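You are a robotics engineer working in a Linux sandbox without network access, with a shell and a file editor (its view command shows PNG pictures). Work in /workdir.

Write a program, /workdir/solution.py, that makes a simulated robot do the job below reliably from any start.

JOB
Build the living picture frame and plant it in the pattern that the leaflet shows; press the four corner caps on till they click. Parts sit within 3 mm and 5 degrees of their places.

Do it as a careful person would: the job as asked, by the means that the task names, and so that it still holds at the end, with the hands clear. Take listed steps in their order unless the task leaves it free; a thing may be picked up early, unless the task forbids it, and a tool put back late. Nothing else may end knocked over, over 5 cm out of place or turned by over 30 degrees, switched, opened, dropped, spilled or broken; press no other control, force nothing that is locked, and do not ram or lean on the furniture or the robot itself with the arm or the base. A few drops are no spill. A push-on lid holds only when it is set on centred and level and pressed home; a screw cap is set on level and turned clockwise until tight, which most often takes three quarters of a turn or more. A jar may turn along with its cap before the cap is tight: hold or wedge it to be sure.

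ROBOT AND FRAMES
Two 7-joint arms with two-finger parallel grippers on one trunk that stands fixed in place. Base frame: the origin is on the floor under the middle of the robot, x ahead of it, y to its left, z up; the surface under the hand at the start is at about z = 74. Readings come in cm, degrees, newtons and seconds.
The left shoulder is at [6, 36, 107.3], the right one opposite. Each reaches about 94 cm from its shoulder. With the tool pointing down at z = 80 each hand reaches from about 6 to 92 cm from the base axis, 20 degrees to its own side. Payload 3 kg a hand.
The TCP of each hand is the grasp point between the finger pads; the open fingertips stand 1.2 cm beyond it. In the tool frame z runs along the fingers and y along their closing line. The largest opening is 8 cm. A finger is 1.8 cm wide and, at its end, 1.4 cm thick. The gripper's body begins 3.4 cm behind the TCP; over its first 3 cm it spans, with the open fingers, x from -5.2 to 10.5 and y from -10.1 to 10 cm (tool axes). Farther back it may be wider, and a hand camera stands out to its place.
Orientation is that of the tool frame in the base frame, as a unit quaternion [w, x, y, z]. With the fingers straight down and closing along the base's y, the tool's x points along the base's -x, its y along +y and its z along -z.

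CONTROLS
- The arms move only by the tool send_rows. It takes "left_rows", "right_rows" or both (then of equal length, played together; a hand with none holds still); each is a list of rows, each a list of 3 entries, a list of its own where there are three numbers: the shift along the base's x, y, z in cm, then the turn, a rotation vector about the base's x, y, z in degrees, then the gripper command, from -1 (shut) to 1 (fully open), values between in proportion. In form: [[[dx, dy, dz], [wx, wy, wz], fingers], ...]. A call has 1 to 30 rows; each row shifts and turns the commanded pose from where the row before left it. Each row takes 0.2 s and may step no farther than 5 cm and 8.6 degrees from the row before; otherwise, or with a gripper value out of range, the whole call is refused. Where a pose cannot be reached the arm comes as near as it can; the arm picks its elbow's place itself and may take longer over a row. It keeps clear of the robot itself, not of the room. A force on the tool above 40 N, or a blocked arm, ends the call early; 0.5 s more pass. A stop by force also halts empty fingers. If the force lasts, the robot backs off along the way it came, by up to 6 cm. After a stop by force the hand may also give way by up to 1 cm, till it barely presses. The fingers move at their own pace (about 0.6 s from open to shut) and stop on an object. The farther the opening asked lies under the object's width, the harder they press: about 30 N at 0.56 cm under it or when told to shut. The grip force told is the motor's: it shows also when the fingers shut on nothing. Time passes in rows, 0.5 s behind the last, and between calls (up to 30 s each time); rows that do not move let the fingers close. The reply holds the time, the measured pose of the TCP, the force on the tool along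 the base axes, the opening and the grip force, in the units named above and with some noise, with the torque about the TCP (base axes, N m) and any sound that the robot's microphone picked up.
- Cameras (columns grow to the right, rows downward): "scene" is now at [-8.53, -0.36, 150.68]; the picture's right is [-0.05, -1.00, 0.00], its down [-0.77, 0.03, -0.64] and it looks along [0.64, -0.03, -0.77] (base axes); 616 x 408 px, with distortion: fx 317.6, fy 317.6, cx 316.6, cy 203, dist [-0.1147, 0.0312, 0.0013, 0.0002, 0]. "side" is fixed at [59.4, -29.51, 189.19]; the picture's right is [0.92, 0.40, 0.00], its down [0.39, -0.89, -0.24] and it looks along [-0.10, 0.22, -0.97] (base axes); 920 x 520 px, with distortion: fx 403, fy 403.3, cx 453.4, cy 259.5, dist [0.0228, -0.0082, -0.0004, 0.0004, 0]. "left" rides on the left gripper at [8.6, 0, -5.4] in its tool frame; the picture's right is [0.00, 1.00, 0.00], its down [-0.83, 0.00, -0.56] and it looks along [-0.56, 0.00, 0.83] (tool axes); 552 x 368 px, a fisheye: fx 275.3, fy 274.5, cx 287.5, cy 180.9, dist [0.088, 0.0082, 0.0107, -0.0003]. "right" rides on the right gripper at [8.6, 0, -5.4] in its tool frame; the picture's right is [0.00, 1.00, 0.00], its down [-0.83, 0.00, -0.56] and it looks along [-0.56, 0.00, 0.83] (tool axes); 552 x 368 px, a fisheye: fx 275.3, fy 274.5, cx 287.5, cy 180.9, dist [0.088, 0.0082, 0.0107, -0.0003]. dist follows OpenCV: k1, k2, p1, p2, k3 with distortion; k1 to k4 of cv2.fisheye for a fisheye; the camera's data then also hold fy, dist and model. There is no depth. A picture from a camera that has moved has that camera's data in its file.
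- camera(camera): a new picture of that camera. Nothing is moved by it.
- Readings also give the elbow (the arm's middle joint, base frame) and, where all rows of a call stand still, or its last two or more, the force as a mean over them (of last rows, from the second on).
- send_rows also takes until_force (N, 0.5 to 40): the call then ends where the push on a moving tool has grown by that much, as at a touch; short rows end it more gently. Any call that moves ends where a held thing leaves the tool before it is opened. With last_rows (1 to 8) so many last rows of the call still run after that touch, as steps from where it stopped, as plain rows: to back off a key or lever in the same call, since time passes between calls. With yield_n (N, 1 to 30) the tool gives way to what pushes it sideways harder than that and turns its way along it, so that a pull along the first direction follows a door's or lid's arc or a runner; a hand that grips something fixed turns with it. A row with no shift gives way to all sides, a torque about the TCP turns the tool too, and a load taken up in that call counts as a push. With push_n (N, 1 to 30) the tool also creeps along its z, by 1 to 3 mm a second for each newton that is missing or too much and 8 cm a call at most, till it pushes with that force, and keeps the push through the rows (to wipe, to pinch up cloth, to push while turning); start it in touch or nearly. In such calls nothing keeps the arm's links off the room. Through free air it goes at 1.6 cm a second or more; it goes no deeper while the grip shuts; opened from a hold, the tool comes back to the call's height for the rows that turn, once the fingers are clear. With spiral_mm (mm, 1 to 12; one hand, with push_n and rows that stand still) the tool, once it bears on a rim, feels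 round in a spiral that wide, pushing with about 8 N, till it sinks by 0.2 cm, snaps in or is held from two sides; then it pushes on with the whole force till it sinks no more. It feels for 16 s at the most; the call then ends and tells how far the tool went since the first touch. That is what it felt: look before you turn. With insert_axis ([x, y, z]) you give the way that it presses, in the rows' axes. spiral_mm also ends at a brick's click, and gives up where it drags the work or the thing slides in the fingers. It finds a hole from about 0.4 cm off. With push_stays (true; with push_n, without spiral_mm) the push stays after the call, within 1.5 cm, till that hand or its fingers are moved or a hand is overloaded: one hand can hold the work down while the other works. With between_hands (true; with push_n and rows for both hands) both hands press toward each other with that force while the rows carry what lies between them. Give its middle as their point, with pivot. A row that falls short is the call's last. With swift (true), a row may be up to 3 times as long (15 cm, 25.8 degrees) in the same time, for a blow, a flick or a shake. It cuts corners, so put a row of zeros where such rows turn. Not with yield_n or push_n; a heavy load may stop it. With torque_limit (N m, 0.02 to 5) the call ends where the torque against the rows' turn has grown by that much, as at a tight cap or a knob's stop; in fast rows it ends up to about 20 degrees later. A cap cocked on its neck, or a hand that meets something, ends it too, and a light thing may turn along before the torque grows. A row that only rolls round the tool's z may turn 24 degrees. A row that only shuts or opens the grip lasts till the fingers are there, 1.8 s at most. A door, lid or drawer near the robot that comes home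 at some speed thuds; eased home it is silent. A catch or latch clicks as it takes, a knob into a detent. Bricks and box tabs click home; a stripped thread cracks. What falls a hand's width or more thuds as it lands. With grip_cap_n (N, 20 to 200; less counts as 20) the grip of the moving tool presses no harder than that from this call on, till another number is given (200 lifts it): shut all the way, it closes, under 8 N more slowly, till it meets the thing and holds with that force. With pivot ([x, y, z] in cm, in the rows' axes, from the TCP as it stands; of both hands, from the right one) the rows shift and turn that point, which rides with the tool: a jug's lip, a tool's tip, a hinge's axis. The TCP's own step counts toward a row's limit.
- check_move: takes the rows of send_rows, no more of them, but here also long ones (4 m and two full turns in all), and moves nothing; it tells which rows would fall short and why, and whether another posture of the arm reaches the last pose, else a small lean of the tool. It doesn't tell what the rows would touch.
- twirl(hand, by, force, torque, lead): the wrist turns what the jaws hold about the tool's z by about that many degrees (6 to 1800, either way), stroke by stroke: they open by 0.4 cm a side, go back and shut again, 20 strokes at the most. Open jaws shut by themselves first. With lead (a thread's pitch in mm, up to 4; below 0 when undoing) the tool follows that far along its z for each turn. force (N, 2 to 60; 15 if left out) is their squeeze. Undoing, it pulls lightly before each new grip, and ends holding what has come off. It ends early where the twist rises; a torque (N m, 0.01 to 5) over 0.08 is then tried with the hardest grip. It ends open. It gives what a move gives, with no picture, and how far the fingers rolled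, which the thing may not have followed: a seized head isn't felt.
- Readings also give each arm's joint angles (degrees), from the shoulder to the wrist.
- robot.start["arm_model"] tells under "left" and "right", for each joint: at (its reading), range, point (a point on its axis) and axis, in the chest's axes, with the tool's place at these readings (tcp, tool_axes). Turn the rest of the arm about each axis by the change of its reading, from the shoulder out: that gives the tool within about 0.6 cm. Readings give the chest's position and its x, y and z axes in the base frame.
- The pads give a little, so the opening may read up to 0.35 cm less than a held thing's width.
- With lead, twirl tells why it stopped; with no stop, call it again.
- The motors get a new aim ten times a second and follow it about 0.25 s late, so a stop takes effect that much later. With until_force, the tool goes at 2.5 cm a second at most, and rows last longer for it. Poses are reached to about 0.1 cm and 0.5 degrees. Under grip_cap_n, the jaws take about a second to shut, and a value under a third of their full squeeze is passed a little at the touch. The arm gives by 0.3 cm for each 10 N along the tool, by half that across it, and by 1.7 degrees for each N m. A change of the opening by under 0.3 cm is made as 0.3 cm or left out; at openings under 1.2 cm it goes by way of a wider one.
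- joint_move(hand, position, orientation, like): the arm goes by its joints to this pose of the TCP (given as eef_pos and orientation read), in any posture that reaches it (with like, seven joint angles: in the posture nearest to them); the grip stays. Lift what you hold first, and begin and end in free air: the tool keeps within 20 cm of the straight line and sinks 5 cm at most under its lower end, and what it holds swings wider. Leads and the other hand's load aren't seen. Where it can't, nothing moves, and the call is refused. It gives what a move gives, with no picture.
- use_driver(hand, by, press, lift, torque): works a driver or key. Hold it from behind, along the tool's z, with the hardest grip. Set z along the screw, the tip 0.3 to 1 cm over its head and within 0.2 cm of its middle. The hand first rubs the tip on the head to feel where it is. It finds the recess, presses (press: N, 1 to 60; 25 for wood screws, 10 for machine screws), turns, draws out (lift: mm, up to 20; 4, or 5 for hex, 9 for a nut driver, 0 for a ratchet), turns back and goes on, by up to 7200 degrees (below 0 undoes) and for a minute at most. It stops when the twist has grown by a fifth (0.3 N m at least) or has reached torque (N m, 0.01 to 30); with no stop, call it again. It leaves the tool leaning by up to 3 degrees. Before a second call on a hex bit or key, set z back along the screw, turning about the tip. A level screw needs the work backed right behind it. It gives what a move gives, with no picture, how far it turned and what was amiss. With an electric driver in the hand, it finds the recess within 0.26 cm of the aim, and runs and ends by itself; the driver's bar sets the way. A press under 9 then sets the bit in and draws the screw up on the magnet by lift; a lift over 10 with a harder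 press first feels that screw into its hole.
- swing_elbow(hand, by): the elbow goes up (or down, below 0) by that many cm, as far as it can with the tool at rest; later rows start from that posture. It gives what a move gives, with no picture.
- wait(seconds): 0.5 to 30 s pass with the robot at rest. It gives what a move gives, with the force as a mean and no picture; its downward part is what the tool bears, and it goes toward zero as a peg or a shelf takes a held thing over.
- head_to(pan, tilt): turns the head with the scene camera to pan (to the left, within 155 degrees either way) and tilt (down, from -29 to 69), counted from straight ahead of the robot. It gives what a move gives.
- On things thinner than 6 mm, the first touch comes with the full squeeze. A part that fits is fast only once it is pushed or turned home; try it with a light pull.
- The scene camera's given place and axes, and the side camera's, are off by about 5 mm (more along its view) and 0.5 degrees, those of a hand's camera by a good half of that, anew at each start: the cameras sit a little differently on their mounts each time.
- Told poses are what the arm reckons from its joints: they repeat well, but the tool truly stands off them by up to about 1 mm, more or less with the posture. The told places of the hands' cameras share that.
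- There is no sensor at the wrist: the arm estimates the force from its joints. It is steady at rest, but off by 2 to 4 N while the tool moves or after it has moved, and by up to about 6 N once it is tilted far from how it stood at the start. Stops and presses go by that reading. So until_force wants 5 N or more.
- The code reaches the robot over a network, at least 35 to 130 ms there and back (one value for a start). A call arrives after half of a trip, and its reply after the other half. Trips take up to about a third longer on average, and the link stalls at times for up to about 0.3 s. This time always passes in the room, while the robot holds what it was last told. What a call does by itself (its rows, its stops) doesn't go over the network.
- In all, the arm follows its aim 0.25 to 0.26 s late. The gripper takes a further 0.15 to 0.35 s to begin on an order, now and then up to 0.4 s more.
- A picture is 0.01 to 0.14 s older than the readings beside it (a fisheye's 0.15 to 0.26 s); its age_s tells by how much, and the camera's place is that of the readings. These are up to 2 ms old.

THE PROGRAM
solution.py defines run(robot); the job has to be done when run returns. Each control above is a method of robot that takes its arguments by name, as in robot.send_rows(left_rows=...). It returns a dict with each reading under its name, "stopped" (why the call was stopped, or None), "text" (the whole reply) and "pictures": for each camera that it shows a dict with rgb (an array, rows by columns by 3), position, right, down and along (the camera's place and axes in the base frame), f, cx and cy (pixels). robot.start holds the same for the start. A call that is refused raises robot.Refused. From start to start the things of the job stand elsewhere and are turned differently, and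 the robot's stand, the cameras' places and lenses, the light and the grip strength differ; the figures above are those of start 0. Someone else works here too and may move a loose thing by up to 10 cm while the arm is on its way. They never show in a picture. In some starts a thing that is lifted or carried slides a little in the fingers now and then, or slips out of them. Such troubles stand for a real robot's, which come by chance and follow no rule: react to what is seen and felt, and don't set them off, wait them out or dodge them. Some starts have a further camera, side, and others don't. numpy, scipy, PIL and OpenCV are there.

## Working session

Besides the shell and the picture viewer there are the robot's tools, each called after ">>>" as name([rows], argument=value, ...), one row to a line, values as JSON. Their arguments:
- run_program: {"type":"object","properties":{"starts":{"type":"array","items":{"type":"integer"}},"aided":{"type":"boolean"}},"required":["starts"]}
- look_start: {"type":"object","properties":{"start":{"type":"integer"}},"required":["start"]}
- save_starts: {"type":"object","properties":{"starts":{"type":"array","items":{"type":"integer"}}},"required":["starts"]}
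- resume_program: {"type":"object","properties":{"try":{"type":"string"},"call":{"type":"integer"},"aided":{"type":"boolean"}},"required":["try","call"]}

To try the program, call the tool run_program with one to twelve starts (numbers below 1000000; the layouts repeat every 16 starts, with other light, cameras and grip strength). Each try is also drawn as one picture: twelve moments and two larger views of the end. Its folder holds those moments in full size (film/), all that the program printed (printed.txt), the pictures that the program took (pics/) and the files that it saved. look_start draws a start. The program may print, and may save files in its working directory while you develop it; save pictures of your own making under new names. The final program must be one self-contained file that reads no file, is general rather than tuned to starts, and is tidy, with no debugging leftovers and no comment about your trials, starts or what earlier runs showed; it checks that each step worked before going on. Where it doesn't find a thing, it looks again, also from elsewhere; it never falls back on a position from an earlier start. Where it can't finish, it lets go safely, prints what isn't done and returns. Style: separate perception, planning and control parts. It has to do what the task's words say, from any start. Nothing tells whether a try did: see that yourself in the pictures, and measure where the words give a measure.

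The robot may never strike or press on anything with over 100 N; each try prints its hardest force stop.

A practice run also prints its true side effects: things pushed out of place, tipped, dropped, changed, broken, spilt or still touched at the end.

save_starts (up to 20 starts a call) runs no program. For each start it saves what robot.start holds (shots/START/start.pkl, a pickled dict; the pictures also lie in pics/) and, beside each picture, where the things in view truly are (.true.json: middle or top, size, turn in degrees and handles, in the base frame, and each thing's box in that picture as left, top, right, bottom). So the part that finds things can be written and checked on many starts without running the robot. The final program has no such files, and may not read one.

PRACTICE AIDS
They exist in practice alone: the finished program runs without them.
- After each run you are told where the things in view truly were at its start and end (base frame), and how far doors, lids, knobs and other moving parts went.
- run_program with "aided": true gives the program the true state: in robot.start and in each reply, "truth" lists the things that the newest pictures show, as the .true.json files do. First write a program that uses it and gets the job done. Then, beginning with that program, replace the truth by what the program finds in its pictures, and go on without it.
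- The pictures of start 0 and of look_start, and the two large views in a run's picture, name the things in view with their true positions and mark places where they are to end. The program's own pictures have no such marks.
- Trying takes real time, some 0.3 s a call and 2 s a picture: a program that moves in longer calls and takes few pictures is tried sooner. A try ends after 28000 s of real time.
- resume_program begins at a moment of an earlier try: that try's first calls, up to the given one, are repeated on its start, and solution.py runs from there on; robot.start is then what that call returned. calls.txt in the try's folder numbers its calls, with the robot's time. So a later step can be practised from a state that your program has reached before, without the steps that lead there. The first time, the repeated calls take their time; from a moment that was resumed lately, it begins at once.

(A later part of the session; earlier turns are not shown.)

```bash
cd /workdir; ls; wc -l src/*.py
```

```text
dev
pics
runs
shots
solution.py
src
start0
   175 src/10_geometry.py
   179 src/20_kit.py
   145 src/30_views.py
   140 src/35_fit.py
   147 src/40_bench.py
   194 src/45_find.py
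   232 src/50_scene.py
   374 src/60_plan.py
   144 src/70_control.py
   219 src/75_skills.py
   207 src/80_job.py
  2156 total
```

```bash
cd /workdir; cat src/10_geometry.py src/20_kit.py src/30_views.py
```

```text
"""Builds the living picture frame and plants it in the pattern of the leaflet.

The file has five parts: geometry, the kit's models, perception, planning and
control; the job itself comes last. Lengths are in cm, angles in degrees, and a
pose is a 4 x 4 matrix in the robot's base frame unless it says otherwise.
"""
import itertools
from collections import Counter
from dataclasses import dataclass, field
from functools import cache, cached_property

import cv2
import numpy as np
from scipy.optimize import linear_sum_assignment
from scipy.spatial.transform import Rotation

# ======================================================================
# Geometry
# ======================================================================

X, Y, Z = np.eye(3)


def unit(vectors):
    return vectors / np.maximum(np.linalg.norm(vectors, axis=-1, keepdims=True), 1e-9)


def make_pose(axes=np.eye(3), place=(0.0, 0.0, 0.0)):
    pose = np.zeros(np.shape(axes)[:-2] + (4, 4))
    pose[..., :3, :3], pose[..., :3, 3], pose[..., 3, 3] = axes, place, 1.0
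    return pose


def shift(*place):
    return make_pose(place=np.ravel(place))


def raised(poses, height):
    return shift(0, 0, height) @ poses


def turn(axis, degrees):
    vectors = unit(np.asarray(axis, float)) * np.asarray(degrees, float)[..., None]
    return make_pose(Rotation.from_rotvec(vectors, degrees=True).as_matrix())


def small_motion(steps):
    """The pose for three shifts followed by a rotation vector."""
    steps = np.asarray(steps, float)
    return make_pose(Rotation.from_rotvec(steps[..., 3:], degrees=True).as_matrix(), steps[..., :3])


def rotation_vector(pose):
    return Rotation.from_matrix(pose[..., :3, :3]).as_rotvec(degrees=True)


def inverse(pose):
    return np.linalg.inv(pose)


def carry(pose, points):
    """The points as the pose, or each of several poses, places them."""
    if pose.ndim == 2:
        return points @ pose[:3, :3].T + pose[:3, 3]
    return points @ pose[:, :3, :3].transpose(0, 2, 1) + pose[:, None, :3, 3]


def angle_between(a, b):
    return np.degrees(np.arccos(np.clip(np.sum(unit(a) * unit(b), axis=-1), -1.0, 1.0)))


def swing(source, target):
    """The least turn that takes one direction into another."""
    axis = np.cross(source, target)
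    return turn(axis if np.linalg.norm(axis) > 1e-6 else X, angle_between(source, target))


def turned_in_place(pose, rotation):
    return make_pose(rotation[..., :3, :3] @ pose[..., :3, :3], pose[..., :3, 3])


def distance(a, b):
    return float(np.linalg.norm(a[:3, 3] - b[:3, 3]))


def small_size(motion):
    """One measure for a small motion, in which 10 degrees count as much as 1 cm."""
    return float(np.linalg.norm(motion[:3, 3]) + np.linalg.norm(rotation_vector(motion)) / 10)


class Boxes:
    """A set of oriented boxes, the stand-in for anything solid."""

    def __init__(self, poses=(), halves=()):
        self.poses = np.reshape(np.asarray(poses, float), (-1, 4, 4))
        self.halves = np.reshape(np.asarray(halves, float), (-1, 3))

    @classmethod
    def spanning(cls, *spans):
        """Boxes along the axes, each given as (x0, x1, y0, y1, z0, z1)."""
        spans = np.reshape(spans, (-1, 3, 2))
        return cls([shift(span.mean(1)) for span in spans], np.abs(np.diff(spans)) / 2)

    @classmethod
    def union(cls, sets):
        return sum(sets, cls())

    def __add__(self, other):
        return Boxes(np.concatenate([self.poses, other.poses]), np.concatenate([self.halves, other.halves]))

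    def moved(self, pose):
        return Boxes(pose @ self.poses, self.halves)

    def grown(self, margin):
        return Boxes(self.poses, np.maximum(self.halves + margin, 0.01))

    def near(self, point, radius):
        keep = np.linalg.norm(np.maximum(np.abs(self.local(point[None])[:, 0]) - self.halves, 0), axis=1) < radius
        return Boxes(self.poses[keep], self.halves[keep])

    def local(self, points):
        """The points in every box's own frame: boxes x points x 3."""
        return (points[None] - self.poses[:, None, :3, 3]) @ self.poses[:, :3, :3]

    def corners(self):
        signs = np.array(list(itertools.product((-1, 1), repeat=3)))
        return carry(self.poses, signs * self.halves[:, None])

    def pieces(self, length):
        """The same solid, cut into boxes that are no longer than this."""
        poses, halves = [], []
        for pose, half in zip(self.poses, self.halves):
            counts = np.ceil(2 * half / length).astype(int)
            for index in np.ndindex(*counts):
                poses.append(pose @ shift((2 * np.array(index) + 1 - counts) * half / counts))
                halves.append(half / counts)
        return Boxes(poses, halves)

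    def contain(self, points):
        inside = np.zeros(len(points), bool)
        for pose, half in zip(self.poses, self.halves):
            inside |= (np.abs((points - pose[:3, 3]) @ pose[:3, :3]) < half).all(1)
        return inside

    def hide(self, eye, points):
        """For each point, whether a box lies between it and the eye."""
        start = self.local(eye[None])
        ray = self.local(points) - start
        ray[np.abs(ray) < 1e-9] = 1e-9
        middle, spread = -start / ray, self.halves[:, None] / np.abs(ray)
        enter, leave = (middle - spread).max(2), (middle + spread).min(2)
        return ((enter < leave) & (enter < 1) & (leave > 0)).any(0)

    def clearance(self, others, poses, enough=2.0):
        """The gap to the other boxes for each pose of these (below 0: they overlap)."""
        result = np.full(len(poses), enough)
        for own, half in zip(self.poses, self.halves):
            placed = poses @ own
            offsets = others.local(placed[:, :3, 3])
            apart = np.linalg.norm(np.maximum(np.abs(offsets) - others.halves[:, None], 0), axis=2)
            box, row = np.nonzero(apart < np.linalg.norm(half) + enough)
            axes = others.poses[box, :3, :3].transpose(0, 2, 1) @ placed[row, :3, :3]
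            np.minimum.at(result, row, separation(others.halves[box], half, axes, offsets[box, row]))
        return result


def separation(half_a, half_b, axes, offset):
    """The widest gap along any separating axis; box b has these axes and this offset in box a's frame."""
    own = np.broadcast_to(np.eye(3), axes.shape)
    theirs = axes.transpose(0, 2, 1)
    crossed = np.cross(own[:, :, None], theirs[:, None]).reshape(-1, 9, 3)
    tests = unit(np.concatenate([own, theirs, crossed], axis=1))
    gaps = np.abs(tests @ offset[:, :, None])[..., 0] - (np.abs(tests) @ half_a[:, :, None])[..., 0]
    gaps -= np.abs(tests @ axes) @ half_b
    return np.where(np.linalg.norm(tests, axis=2) > 0.5, gaps, -np.inf).max(1)
# ======================================================================
# The kit, the workplace and the hand
# ======================================================================

PIN_X, PIN_Y, PIN_HEIGHT = 6.4, 12.2, 4.95
BOARD_THICKNESS, GROOVE_DEPTH, FRAME_HEIGHT, CELL_PITCH = 1.2, 0.4, 4.0, 5.8
MAT_THICKNESS = 0.9
LEAFLET_SIZE, LEAFLET_GAP, LEAFLET_LEAN = (42.0, 29.7), 15.3, 30.0


def outline_edges(rings, spacing):
    """Samples the edges of the solid that these closed rings span.

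    Each row holds a point, the edge's direction and the normals of the two faces that meet there.
    """
    rings = np.asarray(rings, float)
    ahead = np.roll(rings, -1, axis=1)
    axis = unit(np.cross(rings[0], ahead[0]).sum(0))
    if axis @ (rings[-1] - rings[0]).mean(0) < 0:
        return outline_edges(rings[::-1], spacing)
    walls = unit(np.cross(ahead[:-1] - rings[:-1] + ahead[1:] - rings[1:], rings[1:] - rings[:-1]))
    lid = np.broadcast_to(axis, walls[:1].shape)
    faces = np.concatenate([-lid, walls, lid])
    edges = [(rings, ahead, faces[:-1], faces[1:]), (rings[:-1], rings[1:], walls, np.roll(walls, 1, axis=1))]
    rows = []
    for group in edges:
        for start, end, first, second in zip(*(part.reshape(-1, 3) for part in group)):
            count = max(1, round(np.linalg.norm(end - start) / spacing))
            rows += [(start + (end - start) * (i + 0.5) / count, unit(end - start), first, second)
                     for i in range(count)]
    return np.array(rows)


def marking_edges(ring, normal, spacing):
    """Samples a closed line that lies in a face, such as the rim of a hole."""
    rows = []
    for start, end in zip(ring, np.roll(ring, -1, axis=0)):
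        count = max(1, round(np.linalg.norm(end - start) / spacing))
        rows += [(start + (end - start) * (i + 0.5) / count, unit(end - start), normal, normal) for i in range(count)]
    return np.array(rows)


def circle(radius, x, y, z, count=16):
    angles = np.arange(count) * 2 * np.pi / count
    return np.stack([x + radius * np.cos(angles), y + radius * np.sin(angles), np.full(count, z)], axis=1)


def rectangle(half_x, half_y, z):
    return np.array([(-half_x, -half_y, z), (half_x, -half_y, z), (half_x, half_y, z), (-half_x, half_y, z)])


def rounded_square(half, radius, z):
    angles = np.radians([quarter * 90 + step * 30 for quarter in range(4) for step in range(4)])
    centres = np.repeat([(1, 1), (-1, 1), (-1, -1), (1, -1)], 4, axis=0) * (half - radius)
    return np.c_[centres + radius * np.c_[np.cos(angles), np.sin(angles)], np.full(16, z)]


def slat_edges(half_profile, thickness, holes=()):
    """A slat along x, from the half of its side view at positive x, listed from the bottom up."""
    profile = list(half_profile) + [(-x, z) for x, z in reversed(half_profile)]
    rings = [[(x, y, z) for x, z in profile] for y in (-thickness / 2, thickness / 2)]
    rims = [marking_edges(circle(0.39, side * x, 0, z, 12), Z * facing, 1.0)
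            for x, z, facing in holes for side in (-1, 1)]
    return np.concatenate([outline_edges(rings, 0.45), *rims])


@dataclass(eq=False)
class Kind:
    """A sort of part. Its frame has x along its length and z up, as it sits in the finished picture."""
    name: str
    materials: tuple
    count: int
    edges: np.ndarray
    body: Boxes
    bites: tuple          # how far the fingertips may reach down it, the best first
    entry: float          # how far over its seat it may first touch something
    symmetry: int = 2
    rounding: float = 0.0
    crown: Boxes = field(default_factory=Boxes)

    @cached_property
    def solid(self):
        return self.body + self.crown

    @cached_property
    def half(self):
        return np.abs(self.edges[:, 0]).max((0,))

    @cached_property
    def core(self):
        """Boxes that lie inside the body and may hide its edges."""
        return self.body.grown(-0.13) if self.is_slat else Boxes()

    @property
    def is_slat(self):
        return self.symmetry == 2

    @cached_property
    def rests(self):
        """The ways in which the part may lie: upright, on its side and upside down."""
        return np.array([turn(X, angle) for angle in (0, 90, 180)])

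    def depth(self, poses):
        """How far the part's lowest point lies under its middle."""
        return -(poses[..., 2, :3] @ self.edges[::2, 0].T).min(-1)

    @cached_property
    def twins(self):
        """The turns that leave the part looking the same."""
        return np.array([turn(Z, 360 * k / self.symmetry) for k in range(self.symmetry)])


def notch(middle):
    return [(middle + 0.65, 1.9), (middle + 0.45, 1.7), (middle + 0.45, 0.2),
            (middle - 0.45, 0.2), (middle - 0.45, 1.7), (middle - 0.65, 1.9)]


LONG_SIDE = Kind(
    "long side", ("red",), 2,
    slat_edges([(13.2, -2), (13.2, 0), (11.2, 0), (11.2, 2)], 2.0, [(PIN_Y, 0, 1), (PIN_Y, -2, -1)]),
    Boxes.spanning((-13.2, 13.2, -1, 1, -2, 0), (-11.2, 11.2, -1, 1, -2, 2)), (2.3, 1.7, 0.95), 4.95, rounding=0.1)
SHORT_SIDE = Kind(
    "short side", ("red",), 2,
    slat_edges([(5.4, -2), (5.4, 0), (7.4, 0), (7.4, 2)], 2.0, [(PIN_X, 2, 1), (PIN_X, 0, -1)]),
    Boxes.spanning((-7.4, 7.4, -1, 1, 0, 2), (-5.4, 5.4, -1, 1, -2, 2)), (2.3, 1.7, 0.95), 2.95, rounding=0.1)
LONG_DIVIDER = Kind(
    "long divider", ("pale",), 1,
    slat_edges([(11.05, -1.9), (11.15, -1.8), (11.15, 1.65), (10.9, 1.9), *notch(CELL_PITCH), *notch(0)[:3]], 0.8),
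    Boxes.spanning((-11.15, 11.15, -0.4, 0.4, -1.9, 0.2),
                   *[(side * a, side * b, -0.4, 0.4, -1.9, 1.9) for a, b in ((0.45, 5.35), (6.25, 11.15))
                     for side in (-1, 1)]), (2.2, 1.6, 0.65), 4.4)
SHORT_DIVIDER = Kind(
    "short divider", ("pale",), 3,
    slat_edges([(0.45, 0), (0.45, -1.5), (0.65, -1.7), (5.15, -1.7), (5.3, -1.55), (5.3, 1.45), (5.05, 1.7)], 0.8),
    Boxes.spanning((-5.3, 5.3, -0.4, 0.4, 0, 1.7),
                   *[(side * 0.45, side * 5.3, -0.4, 0.4, -1.7, 1.7) for side in (-1, 1)]), (2.0, 1.5, 0.65), 4.0)
CAP = Kind(
    "cap", ("brass", "gold"), 4,
    outline_edges([circle(radius, 0, 0, z, 24) for radius, z in ((0.9, -0.7), (0.9, 0.5), (0.5, 0.7))], 0.25),
    Boxes([turn(Z, angle) for angle in (0, 60, 120)], [(0.85, 0.45, 0.7)] * 3), (1.1, 1.35, 0.85), 0.95, symmetry=24)
PLUG = Kind(
    "plug", ("soil",), 8,
    outline_edges([rounded_square(*ring) for ring in ((1.98, 0.5, -1.5), (2.28, 0.55, 1.25), (1.95, 0.5, 1.5))], 0.3),
    Boxes.spanning((-2.22, 2.22, -1.85, 1.85, -1.45, 1.5), (-1.85, 1.85, -2.22, 2.22, -1.45, 1.5)),
    (1.15, 2.2), 4.0, symmetry=4,
    crown=Boxes([shift(0, 0, 3.35) @ turn(Z, angle) for angle in (0, 60, 120)], [(1.7, 0.95, 1.1)] * 3)
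    + Boxes.spanning((-0.5, 0.5, -0.5, 0.5, 1.5, 2.5)))
KINDS = (LONG_SIDE, SHORT_SIDE, CAP, LONG_DIVIDER, SHORT_DIVIDER, PLUG)

# The board's frame lies in the middle of its top, with x towards the leaflet and y to the left.
PINS = [(x * PIN_X, y * PIN_Y) for x in (1, -1) for y in (1, -1)]
CELLS = [(x * CELL_PITCH, y * CELL_PITCH) for x in (0.5, -0.5) for y in (1.5, 0.5, -0.5, -1.5)]
BOARD = Kind(
    "base board", ("pale",), 1,
    np.concatenate([outline_edges([rectangle(7.4, 13.2, z) for z in (-BOARD_THICKNESS, 0)], 0.5),
                    marking_edges(rectangle(0.45, 11.2, 0), Z, 0.7)]),
    Boxes.spanning((-7.4, 7.4, -13.2, 13.2, -BOARD_THICKNESS, 0)), (), 0.0,
    crown=Boxes.spanning(*[(x - 0.3, x + 0.3, y - 0.3, y + 0.3, 0, PIN_HEIGHT) for x, y in PINS]))

# The hand in the tool's frame.
FINGERTIP = 1.2
CAMERA_MOUNT = make_pose(np.array([(0, 1, 0), (-0.8274, 0, -0.5616), (-0.5616, 0, 0.8274)]).T, (8.6, 0, -5.4))
POINTING_DOWN = turn(Y, 180)
PALM = Boxes.spanning((-2.3, 2.3, -10.2, 10.2, -7.0, -3.4), (-3.2, 3.2, -10.4, 10.4, -11.5, -6.5),
                      (-5.2, -2.0, -1.9, 1.9, -8.1, -4.2))
CAMERA_BODY = Boxes.spanning((7.3, 11.3, -1.7, 1.7, -8.4, -4.6), (3.0, 8.0, -1.0, 1.0, -10.0, -6.3))
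WRIST = Boxes.spanning((-6.5, 6.5, -8.5, 8.5, -15.0, -10.5), (-5.5, 5.5, -5.5, 5.5, -29.0, -15.0))


def fingers(opening):
    inner = opening / 2
    one = Boxes.spanning((-0.9, 0.9, inner, inner + 1.45, -0.8, FINGERTIP),
                         (-1.05, 1.05, inner + 1.0, inner + 2.65, -3.5, -2.3))
    one += Boxes([shift(0, inner + 1.65, -1.45) @ turn(X, 35)], [(1.0, 0.36, 1.1)])
    return one + one.moved(turn(Z, 180))


def hand_boxes(opening):
    return fingers(opening) + PALM + CAMERA_BODY + WRIST
# ======================================================================
# Perception: pictures
# ======================================================================


# A colour is the log of red over green, of blue over green, and of green, each less that of the mat.
# Per material: its mean, and its spread towards grey, round grey and in brightness.
GREY = np.array([0.23, 0.10])
MATERIALS = {
    "mat": ((0.0, 0.0, 0.0), (0.045, 0.035, 0.5)),
    "table": ((0.275, 0.04, 0.55), (0.04, 0.025, 0.45)),
    "grey": ((0.22, 0.10, -0.3), (0.04, 0.04, 1.0)),
    "red": ((0.66, -0.22, -0.5), (0.08, 0.045, 0.55)),
    "pale": ((0.465, -0.235, 0.15), (0.06, 0.035, 0.45)),
    "soil": ((0.43, -0.11, -0.85), (0.06, 0.045, 0.5)),
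    "brass": ((0.40, -0.80, -0.6), (0.25, 0.09, 0.8)),
    "gold": ((0.36, -0.42, 0.05), (0.12, 0.04, 0.35)),
    "green": ((-0.01, -0.19, -0.2), (0.09, 0.04, 0.35)),
    "blue": ((0.15, 0.13, 0.0), (0.06, 0.035, 0.35)),
    "purple": ((0.43, 0.32, -0.35), (0.06, 0.04, 0.4)),
}
PLANTS = ("gold", "green", "blue", "purple")
BACKGROUND = ("mat", "table", "grey")


def colour_of(rgb):
    logs = np.log(rgb + 1.0)
    return np.stack([logs[..., 0] - logs[..., 1], logs[..., 2] - logs[..., 1], logs[..., 1]], axis=-1)


def likelihood(colours, material):
    mean, spread = MATERIALS[material]
    a, b = unit(mean[:2] - GREY)
    sheen = 0.25 * np.linalg.norm(mean[:2] - GREY)  # the brighter a surface looks, the greyer
    axes = np.array([(a, -b, 0), (b, a, 0), (sheen, 0, 1)]) / spread
    squares = np.square((colours - np.float32(mean)) @ axes.astype(np.float32)).sum(-1)
    return (1 + squares / 8) ** -5.5 / np.float32(np.prod(spread))


class Eye:
    """What is known of one camera: how it really sits on its mount, and how it renders the mat's colour."""

    def __init__(self):
        self.correction = np.eye(4)
        self.mat_colour = np.zeros(3)


class View:
    """One picture. For a hand's camera it also keeps the tool's pose and the fingers' opening."""

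    def __init__(self, picture, eye, tool_place=None, opening=8.0):
        self.rgb = np.asarray(picture["rgb"])
        self.eye = eye
        self.focal = np.array([picture["f"], picture.get("fy", picture["f"])], float)
        self.centre = np.array([picture["cx"], picture["cy"]], float)
        self.distortion = np.r_[picture.get("dist", ()), np.zeros(5)][:5]
        self.fisheye = picture.get("model") == "fisheye"
        axes = Rotation.from_matrix(np.array([picture[name] for name in ("right", "down", "along")]).T).as_matrix()
        self.told = make_pose(axes, picture["position"])
        self.tool, self.cover = None, Boxes()
        if tool_place is not None:
            self.tool = make_pose((self.told @ inverse(CAMERA_MOUNT))[:3, :3], tool_place)
            self.told = self.tool @ CAMERA_MOUNT
            self.cover = (fingers(opening + 0.45).grown(0.15) + PALM.grown(0.3)).moved(self.tool)

    @property
    def pose(self):
        return self.told @ self.eye.correction

    def lens(self, points):
        """Pixels of points that are given in the camera's frame."""
        k = self.distortion
        if self.fisheye:
            radius = np.hypot(points[..., 0], points[..., 1]) + 1e-9
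            angle = np.minimum(np.arctan2(radius, points[..., 2]), 1.6)
            square = angle * angle
            scale = angle * (1 + square * (k[0] + square * (k[1] + square * (k[2] + square * k[3])))) / radius
            return points[..., :2] * scale[..., None] * self.focal + self.centre
        x, y = np.moveaxis(points[..., :2] / np.maximum(points[..., 2:], 1e-3), -1, 0)
        square = np.minimum(x * x + y * y, 2.0)
        scale = 1 + square * (k[0] + square * (k[1] + square * k[4]))
        bent = (x * scale + 2 * k[2] * x * y + k[3] * (square + 2 * x * x),
                y * scale + k[2] * (square + 2 * y * y) + 2 * k[3] * x * y)
        return np.stack(bent, axis=-1) * self.focal + self.centre

    def project(self, points):
        return self.lens(carry(inverse(self.pose), points))

    def frames(self, pixels, border=2):
        return ((pixels >= border) & (pixels <= np.array(self.rgb.shape[1::-1]) - 1 - border)).all(-1)

    def shows(self, points, blockers=Boxes()):
        return self.frames(self.project(points)) & ~(self.cover + blockers).hide(self.pose[:3, 3], points)

    def silhouette(self, boxes):
        """The pixels that these boxes cover."""
        mask = np.zeros(self.rgb.shape[:2], np.uint8)
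        for corners in self.project(boxes.pieces(5.0).corners()):
            if self.frames(corners, -60).any():
                cv2.fillConvexPoly(mask, cv2.convexHull(np.round(corners).astype(np.int32)), 1)
        return mask > 0

    @cached_property
    def unobstructed(self):
        return ~self.silhouette(self.cover)

    def smooth(self, sigma):
        return cv2.GaussianBlur(self.rgb.astype(np.float32), (0, 0), sigma)

    @cached_property
    def sharp(self):
        return self.smooth(0.7)

    def colours(self):
        return colour_of(self.smooth(0.9)) - self.eye.mat_colour.astype(np.float32)

    @cached_property
    def shares(self):
        colours = self.colours()
        odds = np.array([likelihood(colours, material) for material in MATERIALS])
        return dict(zip(MATERIALS, np.uint8(255 * odds / odds.sum(0))))

    def material(self, *names):
        """For each pixel, the chance that it shows one of these materials."""
        return sum(self.shares[name].astype(np.float32) for name in names) / 255

    @cached_property
    def grain(self):
        """How steep a change in brightness the picture's noise alone makes."""
        return float(np.median(np.linalg.norm(np.diff(self.sharp[::4], axis=1), axis=2)))


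def sample(image, pixels):
    """The image's values at these pixels, of any shape."""
    flat = pixels.reshape(-1, 2).astype(np.float32)
    padded = np.zeros((-(-len(flat) // 1024) * 1024 or 1024, 2), np.float32)
    padded[:len(flat)] = np.clip(flat, -1e4, 1e4)
    values = cv2.remap(image, padded.reshape(-1, 1024, 2), None, cv2.INTER_LINEAR, borderMode=cv2.BORDER_REPLICATE)
    return values.reshape(len(padded), -1)[:len(flat)].reshape(pixels.shape[:-1] + image.shape[2:])


def plane_grid(pose, half_x, half_y, step):
    """Points of the pose's x-y plane; rows run along x and columns along y."""
    x, y = np.meshgrid(np.arange(-half_x, half_x + 1e-6, step), np.arange(-half_y, half_y + 1e-6, step), indexing="ij")
    return carry(pose, np.stack([x, y, np.zeros_like(x)], axis=-1))
```

```bash
cd /workdir; cat src/35_fit.py src/40_bench.py
```

```text
# ======================================================================
# Perception: fitting a model to the edges in pictures
# ======================================================================

EDGE_NOISE = 1.5                                             # pixels
POSTURE_NOISE = np.array([0.03, 0.03, 0.03, 0.06, 0.06, 0.06])   # of a camera's told pose
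MOUNT_NOISE = np.array([0.3, 0.3, 0.7, 0.35, 0.35, 0.35])
SEARCH_STEP = 0.5                                            # pixels


class Trace:
    """The edges of a model that one view should show, and where that view has them."""

    def __init__(self, kind, pose, view, blockers):
        points, directions, first, second = kind.edges.transpose(1, 0, 2)
        eye = carry(inverse(pose), view.pose[:3, 3])
        rays = unit(points - eye)
        facing = np.stack([-(first * rays).sum(1), -(second * rays).sum(1)])
        outline = (facing.max(0) > 0) & (facing.min(0) <= 0)
        bend = (first * second).sum(1)
        marking = (bend > 0.999) & (facing.min(0) > 0.25)
        crease = (bend < 0.75) & (facing.min(0) > 0.18)
        across = unit(np.cross(directions, rays))
        across *= np.where((across * (first + second)).sum(1) < 0, -1, 1)[:, None]
        points = points + kind.rounding * (np.where(outline[:, None], across, unit(first + second))
                                           - (first + second) / (1 + bend)[:, None]) * ~marking[:, None]
        keep = np.flatnonzero(outline | marking | crease)
        own = (kind.core + kind.crown.grown(0.15)).moved(pose)
        keep = keep[view.shows(carry(pose, points[keep]), blockers + own)]
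        self.kind, self.view, self.points = kind, view, points[keep]
        self.outline, self.crosswise = outline[keep], np.abs(directions[keep, 0]) < 0.7
        grazing = (bend < 0.5) & (facing.max(0) < 0.18)
        self.trust = np.select([outline & grazing, crease], [0.25, 0.5], 1.0)[keep]
        self.pixels = view.project(carry(pose, self.points))
        along = unit(view.project(carry(pose, self.points + 0.01 * directions[keep])) - self.pixels)
        outward = view.project(carry(pose, self.points + 0.01 * across[keep])) - self.pixels
        self.normals = along[:, ::-1] * (1, -1)
        self.normals *= np.where((self.normals * outward).sum(1) < 0, -1, 1)[:, None]
        self.offsets = self.weights = np.zeros(len(keep))

    def profiles(self, image, offsets):
        along = self.normals[:, ::-1] * (1, -1)
        lines = self.pixels[:, None] + offsets[:, None] * self.normals[:, None]
        return sum(sample(image, lines + side * along[:, None]) for side in (-1.0, 0.0, 1.0)) / 3

    def take_peaks(self, strength, offsets, reach):
        """Keeps the strongest peak of each line, nearer ones preferred."""
        inner = strength[:, 1:-1]
        peaks = (inner >= strength[:, :-2]) & (inner > strength[:, 2:])
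        merit = peaks * inner * np.exp(-0.5 * (offsets[1:-1] / (0.7 * reach)) ** 2)
        rows, best = np.arange(len(merit)), merit.argmax(1) + 1
        left, top, right = (strength[rows, best + side] for side in (-1, 0, 1))
        between = np.clip(0.5 * (left - right) / np.minimum(left - 2 * top + right, -1e-9), -1, 1)
        self.offsets = offsets[best] + between * (offsets[1] - offsets[0])
        return np.where(merit.max(1) > 0, top, 0.0)

    def find_edges(self, reach):
        """Looks along each normal for a step in colour."""
        offsets = np.arange(-reach - 1.5, reach + 1.6, SEARCH_STEP)
        colours = self.profiles(self.view.sharp, offsets)
        steps = colours[:, 2:] - colours[:, :-2]
        grey = steps.mean(2, keepdims=True)
        strength = np.linalg.norm(grey + 2.0 * (steps - grey), axis=2)
        top = self.take_peaks(strength, offsets[1:-1], reach)
        floor = 1.5 * self.view.grain + 0.8
        self.weights = np.clip(top / floor - 1, 0, 1) * self.trust

    def find_borders(self, reach):
        """Looks along each outline's normal for the place where the part's material ends."""
        offsets = np.arange(-reach - 4.0, reach + 4.1, 1.0)
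        share = self.profiles(self.view.material(*self.kind.materials), offsets)
        kernel = np.array([[1, 1, 1, 0, -1, -1, -1]], np.float32) / 3
        strength = cv2.filter2D(share, -1, kernel)[:, 3:-3] if len(share) else share[:, 3:-3]
        self.weights = np.clip(2 * self.take_peaks(strength, offsets[3:-3], reach) - 0.4, 0, 1) * self.outline

    def linearise(self, pose, pivot, camera):
        """Misfits in pixels, and how they change with small motions about the pivot and of the camera."""
        points = carry(inverse(camera) @ pose, self.points)
        pixels = self.view.lens(points + np.array([np.zeros(3), X, Y, Z])[:, None] * 1e-3)
        slope = ((pixels[1:] - pixels[0]) * self.normals).sum(2).T / 1e-3
        misfit = ((pixels[0] - self.pixels) * self.normals).sum(1) - self.offsets
        own = slope @ camera[:3, :3].T @ pivot[:3, :3]
        arms = carry(inverse(pivot) @ pose, self.points)
        return misfit, np.c_[own, np.radians(np.cross(arms, own))], -np.c_[slope, np.radians(np.cross(points, slope))]

    def votes(self):
        """For each point of the outline: whether an edge lies there, the material's share inside and outside,
        and whether the point belongs to an end of the part."""
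        self.find_edges(2.5)
        edge = self.weights / self.trust * np.exp(-0.5 * (self.offsets / 1.2) ** 2)
        shares = self.profiles(self.view.material(*self.kind.materials), np.array([-3.0, 3.0]))
        return np.c_[edge, shares, self.crosswise][self.outline]


def fit_pose(kind, guess, views, spread, borders=(), edges=(3.0, 1.5), blockers=Boxes(), pivot=None, calibrate=False):
    """Refines a pose, first on the material's borders and then on edges, within the reaches given in pixels.

    The spread tells how far the guess may be off along and about the pivot's axes, which are the base
    frame's unless told otherwise. With calibrate, the mount of the views' camera is corrected as well.
    """
    pivot = shift(guess[:3, 3]) if pivot is None else pivot
    eye, pose, offset = views[0].eye, guess, inverse(pivot) @ guess
    noise = np.r_[spread, MOUNT_NOISE if calibrate else np.full(6, 1e-4), np.tile(POSTURE_NOISE, len(views))]
    state = np.zeros(len(noise))
    if calibrate:
        state[6:12] = np.r_[eye.correction[:3, 3], rotation_vector(eye.correction)]
    for finder, reach in [(Trace.find_borders, r) for r in borders] + [(Trace.find_edges, r) for r in edges]:
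        traces = [Trace(kind, pose, view, blockers) for view in views]
        for trace in traces:
            finder(trace, reach)
        for tolerance in (reach, 0.6 * reach, 0.4 * reach):
            normal, pull = np.diag(noise ** -2.0), -state / noise ** 2
            for index, trace in enumerate(traces):
                own = np.arange(6) + 12 + 6 * index
                misfit, by_model, by_camera = trace.linearise(pose, pivot, trace.view.pose @ small_motion(state[own]))
                weights = trace.weights / (1 + (misfit / tolerance) ** 2) ** 2 / EDGE_NOISE ** 2
                rows, columns = np.c_[by_model, by_camera, by_camera], np.r_[:12, own]
                normal[np.ix_(columns, columns)] += rows.T @ (rows * weights[:, None])
                pull[columns] -= rows.T @ (weights * misfit)
            step = np.linalg.solve(normal, pull)
            state += step
            pivot = pivot @ small_motion(step[:6])
            pose = pivot @ offset
            if calibrate:
                eye.correction = small_motion(state[6:12])
    return pose


def support(kind, pose, views, blockers=Boxes(), expected=False):
    """How well the pictures bear a pose out, from 0 to 1. Little outline in view counts as little support.

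    For a part that is expected there, edges count for more than colours, which glare and its neighbours blur.
    A slat's long edges fit anywhere along it, so its ends have to fit as well.
    """
    edge, inside, outside, ends = np.concatenate([Trace(kind, pose, view, blockers).votes() for view in views]).T
    votes = edge * (0.7 + 0.3 * inside) if expected else (edge * np.maximum(inside, 0.3) + inside * (1 - outside)) / 2
    score = votes.sum() / max(len(votes), 15)
    if expected and kind.is_slat and ends.sum() > 5:
        score = min(score, 0.4 * score + 0.6 * votes @ ends / ends.sum() + 0.1)
    return float(score)
# ======================================================================
# Perception: the workplace
# ======================================================================

SURFACE_HEIGHT = 74.0


def spot_board(view):
    """Rough poses of the base board, the best first: a patch of pale wood in a ring of green mat."""
    step, level = 0.5, SURFACE_HEIGHT + MAT_THICKNESS + BOARD_THICKNESS
    grid = plane_grid(shift(62, 0, level), 45, 55, step)
    pixels = view.project(grid)
    redness = sample(view.colours(), pixels)[..., 0]
    redness = np.clip(redness - np.percentile(redness[view.frames(pixels)], 4), 0, 0.42)
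    found = []
    for yaw in range(-40, 41, 5):
        x, y, _ = np.abs(np.moveaxis(plane_grid(turn(Z, -yaw), 20, 20, step), -1, 0))
        inside, ring = (x < 7) & (y < 13), (x < 11) & (y < 16.5) & ((x > 8.5) | (y > 14))
        score = cv2.filter2D(redness, -1, (inside / inside.sum() - ring / ring.sum()).astype(np.float32))
        found.append((score.max(), shift(grid.reshape(-1, 3)[score.argmax()]) @ turn(Z, yaw)))
    score, pose = max(found, key=lambda entry: entry[0])
    return pose if score > 0.17 else None


def learn_mat_colour(board, views):
    """Takes the greenest third of what lies round the board for the mat's colour in this camera."""
    points = plane_grid(board @ shift(0, 0, -BOARD_THICKNESS), 14, 20, 0.7).reshape(-1, 3)
    colours = np.concatenate([sample(colour_of(view.smooth(2.0)), view.project(points[view.shows(points)]))
                              for view in views])
    green = colours[colours[:, 0] < np.percentile(colours[:, 0], 15) + 0.08]
    views[0].eye.mat_colour = np.median(green, axis=0)


def calibrate_on_board(guess, views, level_known=False):
    """The board's pose as this hand's camera sees it, or None; corrects the camera's mount on the way."""
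    learn_mat_colour(guess, views)
    eye, results = views[0].eye, []
    for rise in (0.0,) if level_known else (0.0, -1.0, 1.0):
        eye.correction = np.eye(4)
        pose = fit_pose(BOARD, raised(guess, rise), views, (2, 2, 0.01, 0.03, 0.03, 5),
                        borders=(30, 18, 10, 6), edges=(), calibrate=True)
        pose = fit_pose(BOARD, pose, views, (1, 1, 0.01 if level_known else 1, 0.03, 0.03, 2),
                        (5, 4), (3, 2, 1.5, 1.5), calibrate=True)
        results.append((support(BOARD, pose, views), pose, eye.correction))
    score, pose, eye.correction = max(results, key=lambda entry: entry[0])
    return pose if score > 0.65 else None


def ground_picture(views, grid, *materials):
    """For each point of a grid, the mean chance over the views that it shows these materials."""
    total, count = np.zeros(grid.shape[:2]), np.zeros(grid.shape[:2])
    for view in views:
        pixels = view.project(grid)
        seen = view.frames(pixels) * sample(view.unobstructed.astype(np.float32), pixels)
        total += seen * sample(view.material(*materials), pixels)
        count += seen
    return total / np.maximum(count, 1)


def measure_mat(board, views):
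    """The mat's extent in the board's frame, as x0, x1, y0, y1."""
    step, half_x, half_y = 0.25, 45, 65
    grid = plane_grid(board @ shift(0, 0, -BOARD_THICKNESS), half_x, half_y, step)
    green = cv2.morphologyEx(np.uint8(ground_picture(views, grid, "mat", "green") > 0.4), cv2.MORPH_OPEN, np.ones((7, 7)))
    x, y = (np.flatnonzero(green.sum(axis) * step > 6) * step for axis in (1, 0))
    return np.r_[x[[0, -1]] - half_x, y[[0, -1]] - half_y] + np.tile((-step / 2, step / 2), 2)


def read_pattern(leaflet, view):
    """The plants of the leaflet's picture from above, far row first and each row from the left, or None."""
    step = 0.06
    grid = plane_grid(leaflet, LEAFLET_SIZE[1] / 2 + 2, LEAFLET_SIZE[0] / 2 + 2, step)[::-1, ::-1]
    pixels = view.project(grid)
    seen = view.frames(pixels) & (sample(view.unobstructed.astype(np.float32), pixels) > 0.5)
    wood = np.uint8(seen & (sample(view.material("red"), pixels) > 0.4))
    outlines, _ = cv2.findContours(cv2.morphologyEx(wood, cv2.MORPH_CLOSE, np.ones((13, 13))),
                                   cv2.RETR_EXTERNAL, cv2.CHAIN_APPROX_SIMPLE)
    for outline in sorted(outlines, key=cv2.contourArea, reverse=True):
        left, top, width, height = cv2.boundingRect(outline)
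        square_on = cv2.contourArea(cv2.convexHull(outline)) > 0.88 * width * height
        if not (square_on and width * step > 7 and 1.55 < width / height < 2.05):
            continue
        colours = sample(view.colours(), pixels)
        scale = np.array([height / 14.8, width / 26.4])
        plants = []
        for x, y in CELLS:
            row, column = np.array([top + height / 2, left + width / 2]) - scale * (x, y)
            patch = colours[int(row - scale[0]):int(row + scale[0]), int(column - scale[1]):int(column + scale[1])]
            plants.append(np.median(patch[patch[..., 2] >= np.percentile(patch[..., 2], 60)], axis=0))
        names = name_plants(plants, PLANTS * 2)
        return names if all(names) else None
    return None


def name_plants(colours, names):
    """Shares the names out among these colours of leaves, by their hue; one that suits none gets no name."""
    hues = np.array([MATERIALS[name][0][:2] for name in names]) - GREY
    misfit = angle_between((np.array(colours)[:, :2] - GREY)[:, None], hues[None])
    return [names[column] if misfit[row, column] < 55 else "" for row, column in zip(*linear_sum_assignment(misfit))]


class Bench:
    """The base board, which may slide, and what stays in place: the mat, the table, the leaflet and the wall."""

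    def __init__(self, board):
        self.board = board
        self.site = board       # where the board stood at first; the surroundings are given in this frame
        self.mat = (-25.0, 35.0, -45.0, 45.0)
        self.stands = Boxes()

    @property
    def level(self):
        return self.board[2, 3]

    @property
    def leaflet(self):
        foot = self.site @ shift(LEAFLET_GAP, 0, -BOARD_THICKNESS)
        return foot @ turn(Y, LEAFLET_LEAN - 90) @ shift(LEAFLET_SIZE[1] / 2, 0, 0)

    @property
    def screen(self):
        return Boxes([self.leaflet @ shift(0, 0, -0.3)], [(LEAFLET_SIZE[1] / 2, LEAFLET_SIZE[0] / 2, 0.3)])

    @property
    def solids(self):
        mat, table = -BOARD_THICKNESS, -BOARD_THICKNESS - MAT_THICKNESS
        trays = (-5, 60, self.mat[3] + 8, self.mat[3] + 50, table, table + 5)
        wall = (-60, 60, -75, -61.5, -10, 90)
        fixed = Boxes.spanning((*self.mat, table - 3, mat), (-40, 60, -90, 90, table - 10, table), trays, wall)
        return fixed.moved(self.site) + BOARD.solid.moved(self.board) + self.stands + self.screen

    @property
    def clutter(self):
        """The layer over the table in which a part may be, wherever it has been moved to."""
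        return Boxes.spanning((-40, 60, -90, 90, -10, 5.6)).moved(self.site)

    def add_stand(self, divider):
        """Notes the four little blocks that an upright divider stands between."""
        x = 0.7 * divider.kind.half[0]
        blocks = Boxes.spanning(*[(end - 0.9, end + 0.9, -1.1, 1.1, 0, 0.9) for end in (-x, x)])
        self.stands += blocks.moved(divider.pose @ shift(0, 0, -divider.kind.half[2]))

    def ground(self, points):
        """The height of the board, the mat or the table under each point."""
        on_site, on_board = (carry(inverse(pose), points)[..., :2] for pose in (self.site, self.board))
        on_mat = ((on_site > self.mat[::2]) & (on_site < self.mat[1::2])).all(-1)
        return self.level - BOARD_THICKNESS * (np.abs(on_board) > BOARD.half[:2]).any(-1) - MAT_THICKNESS * ~on_mat
```

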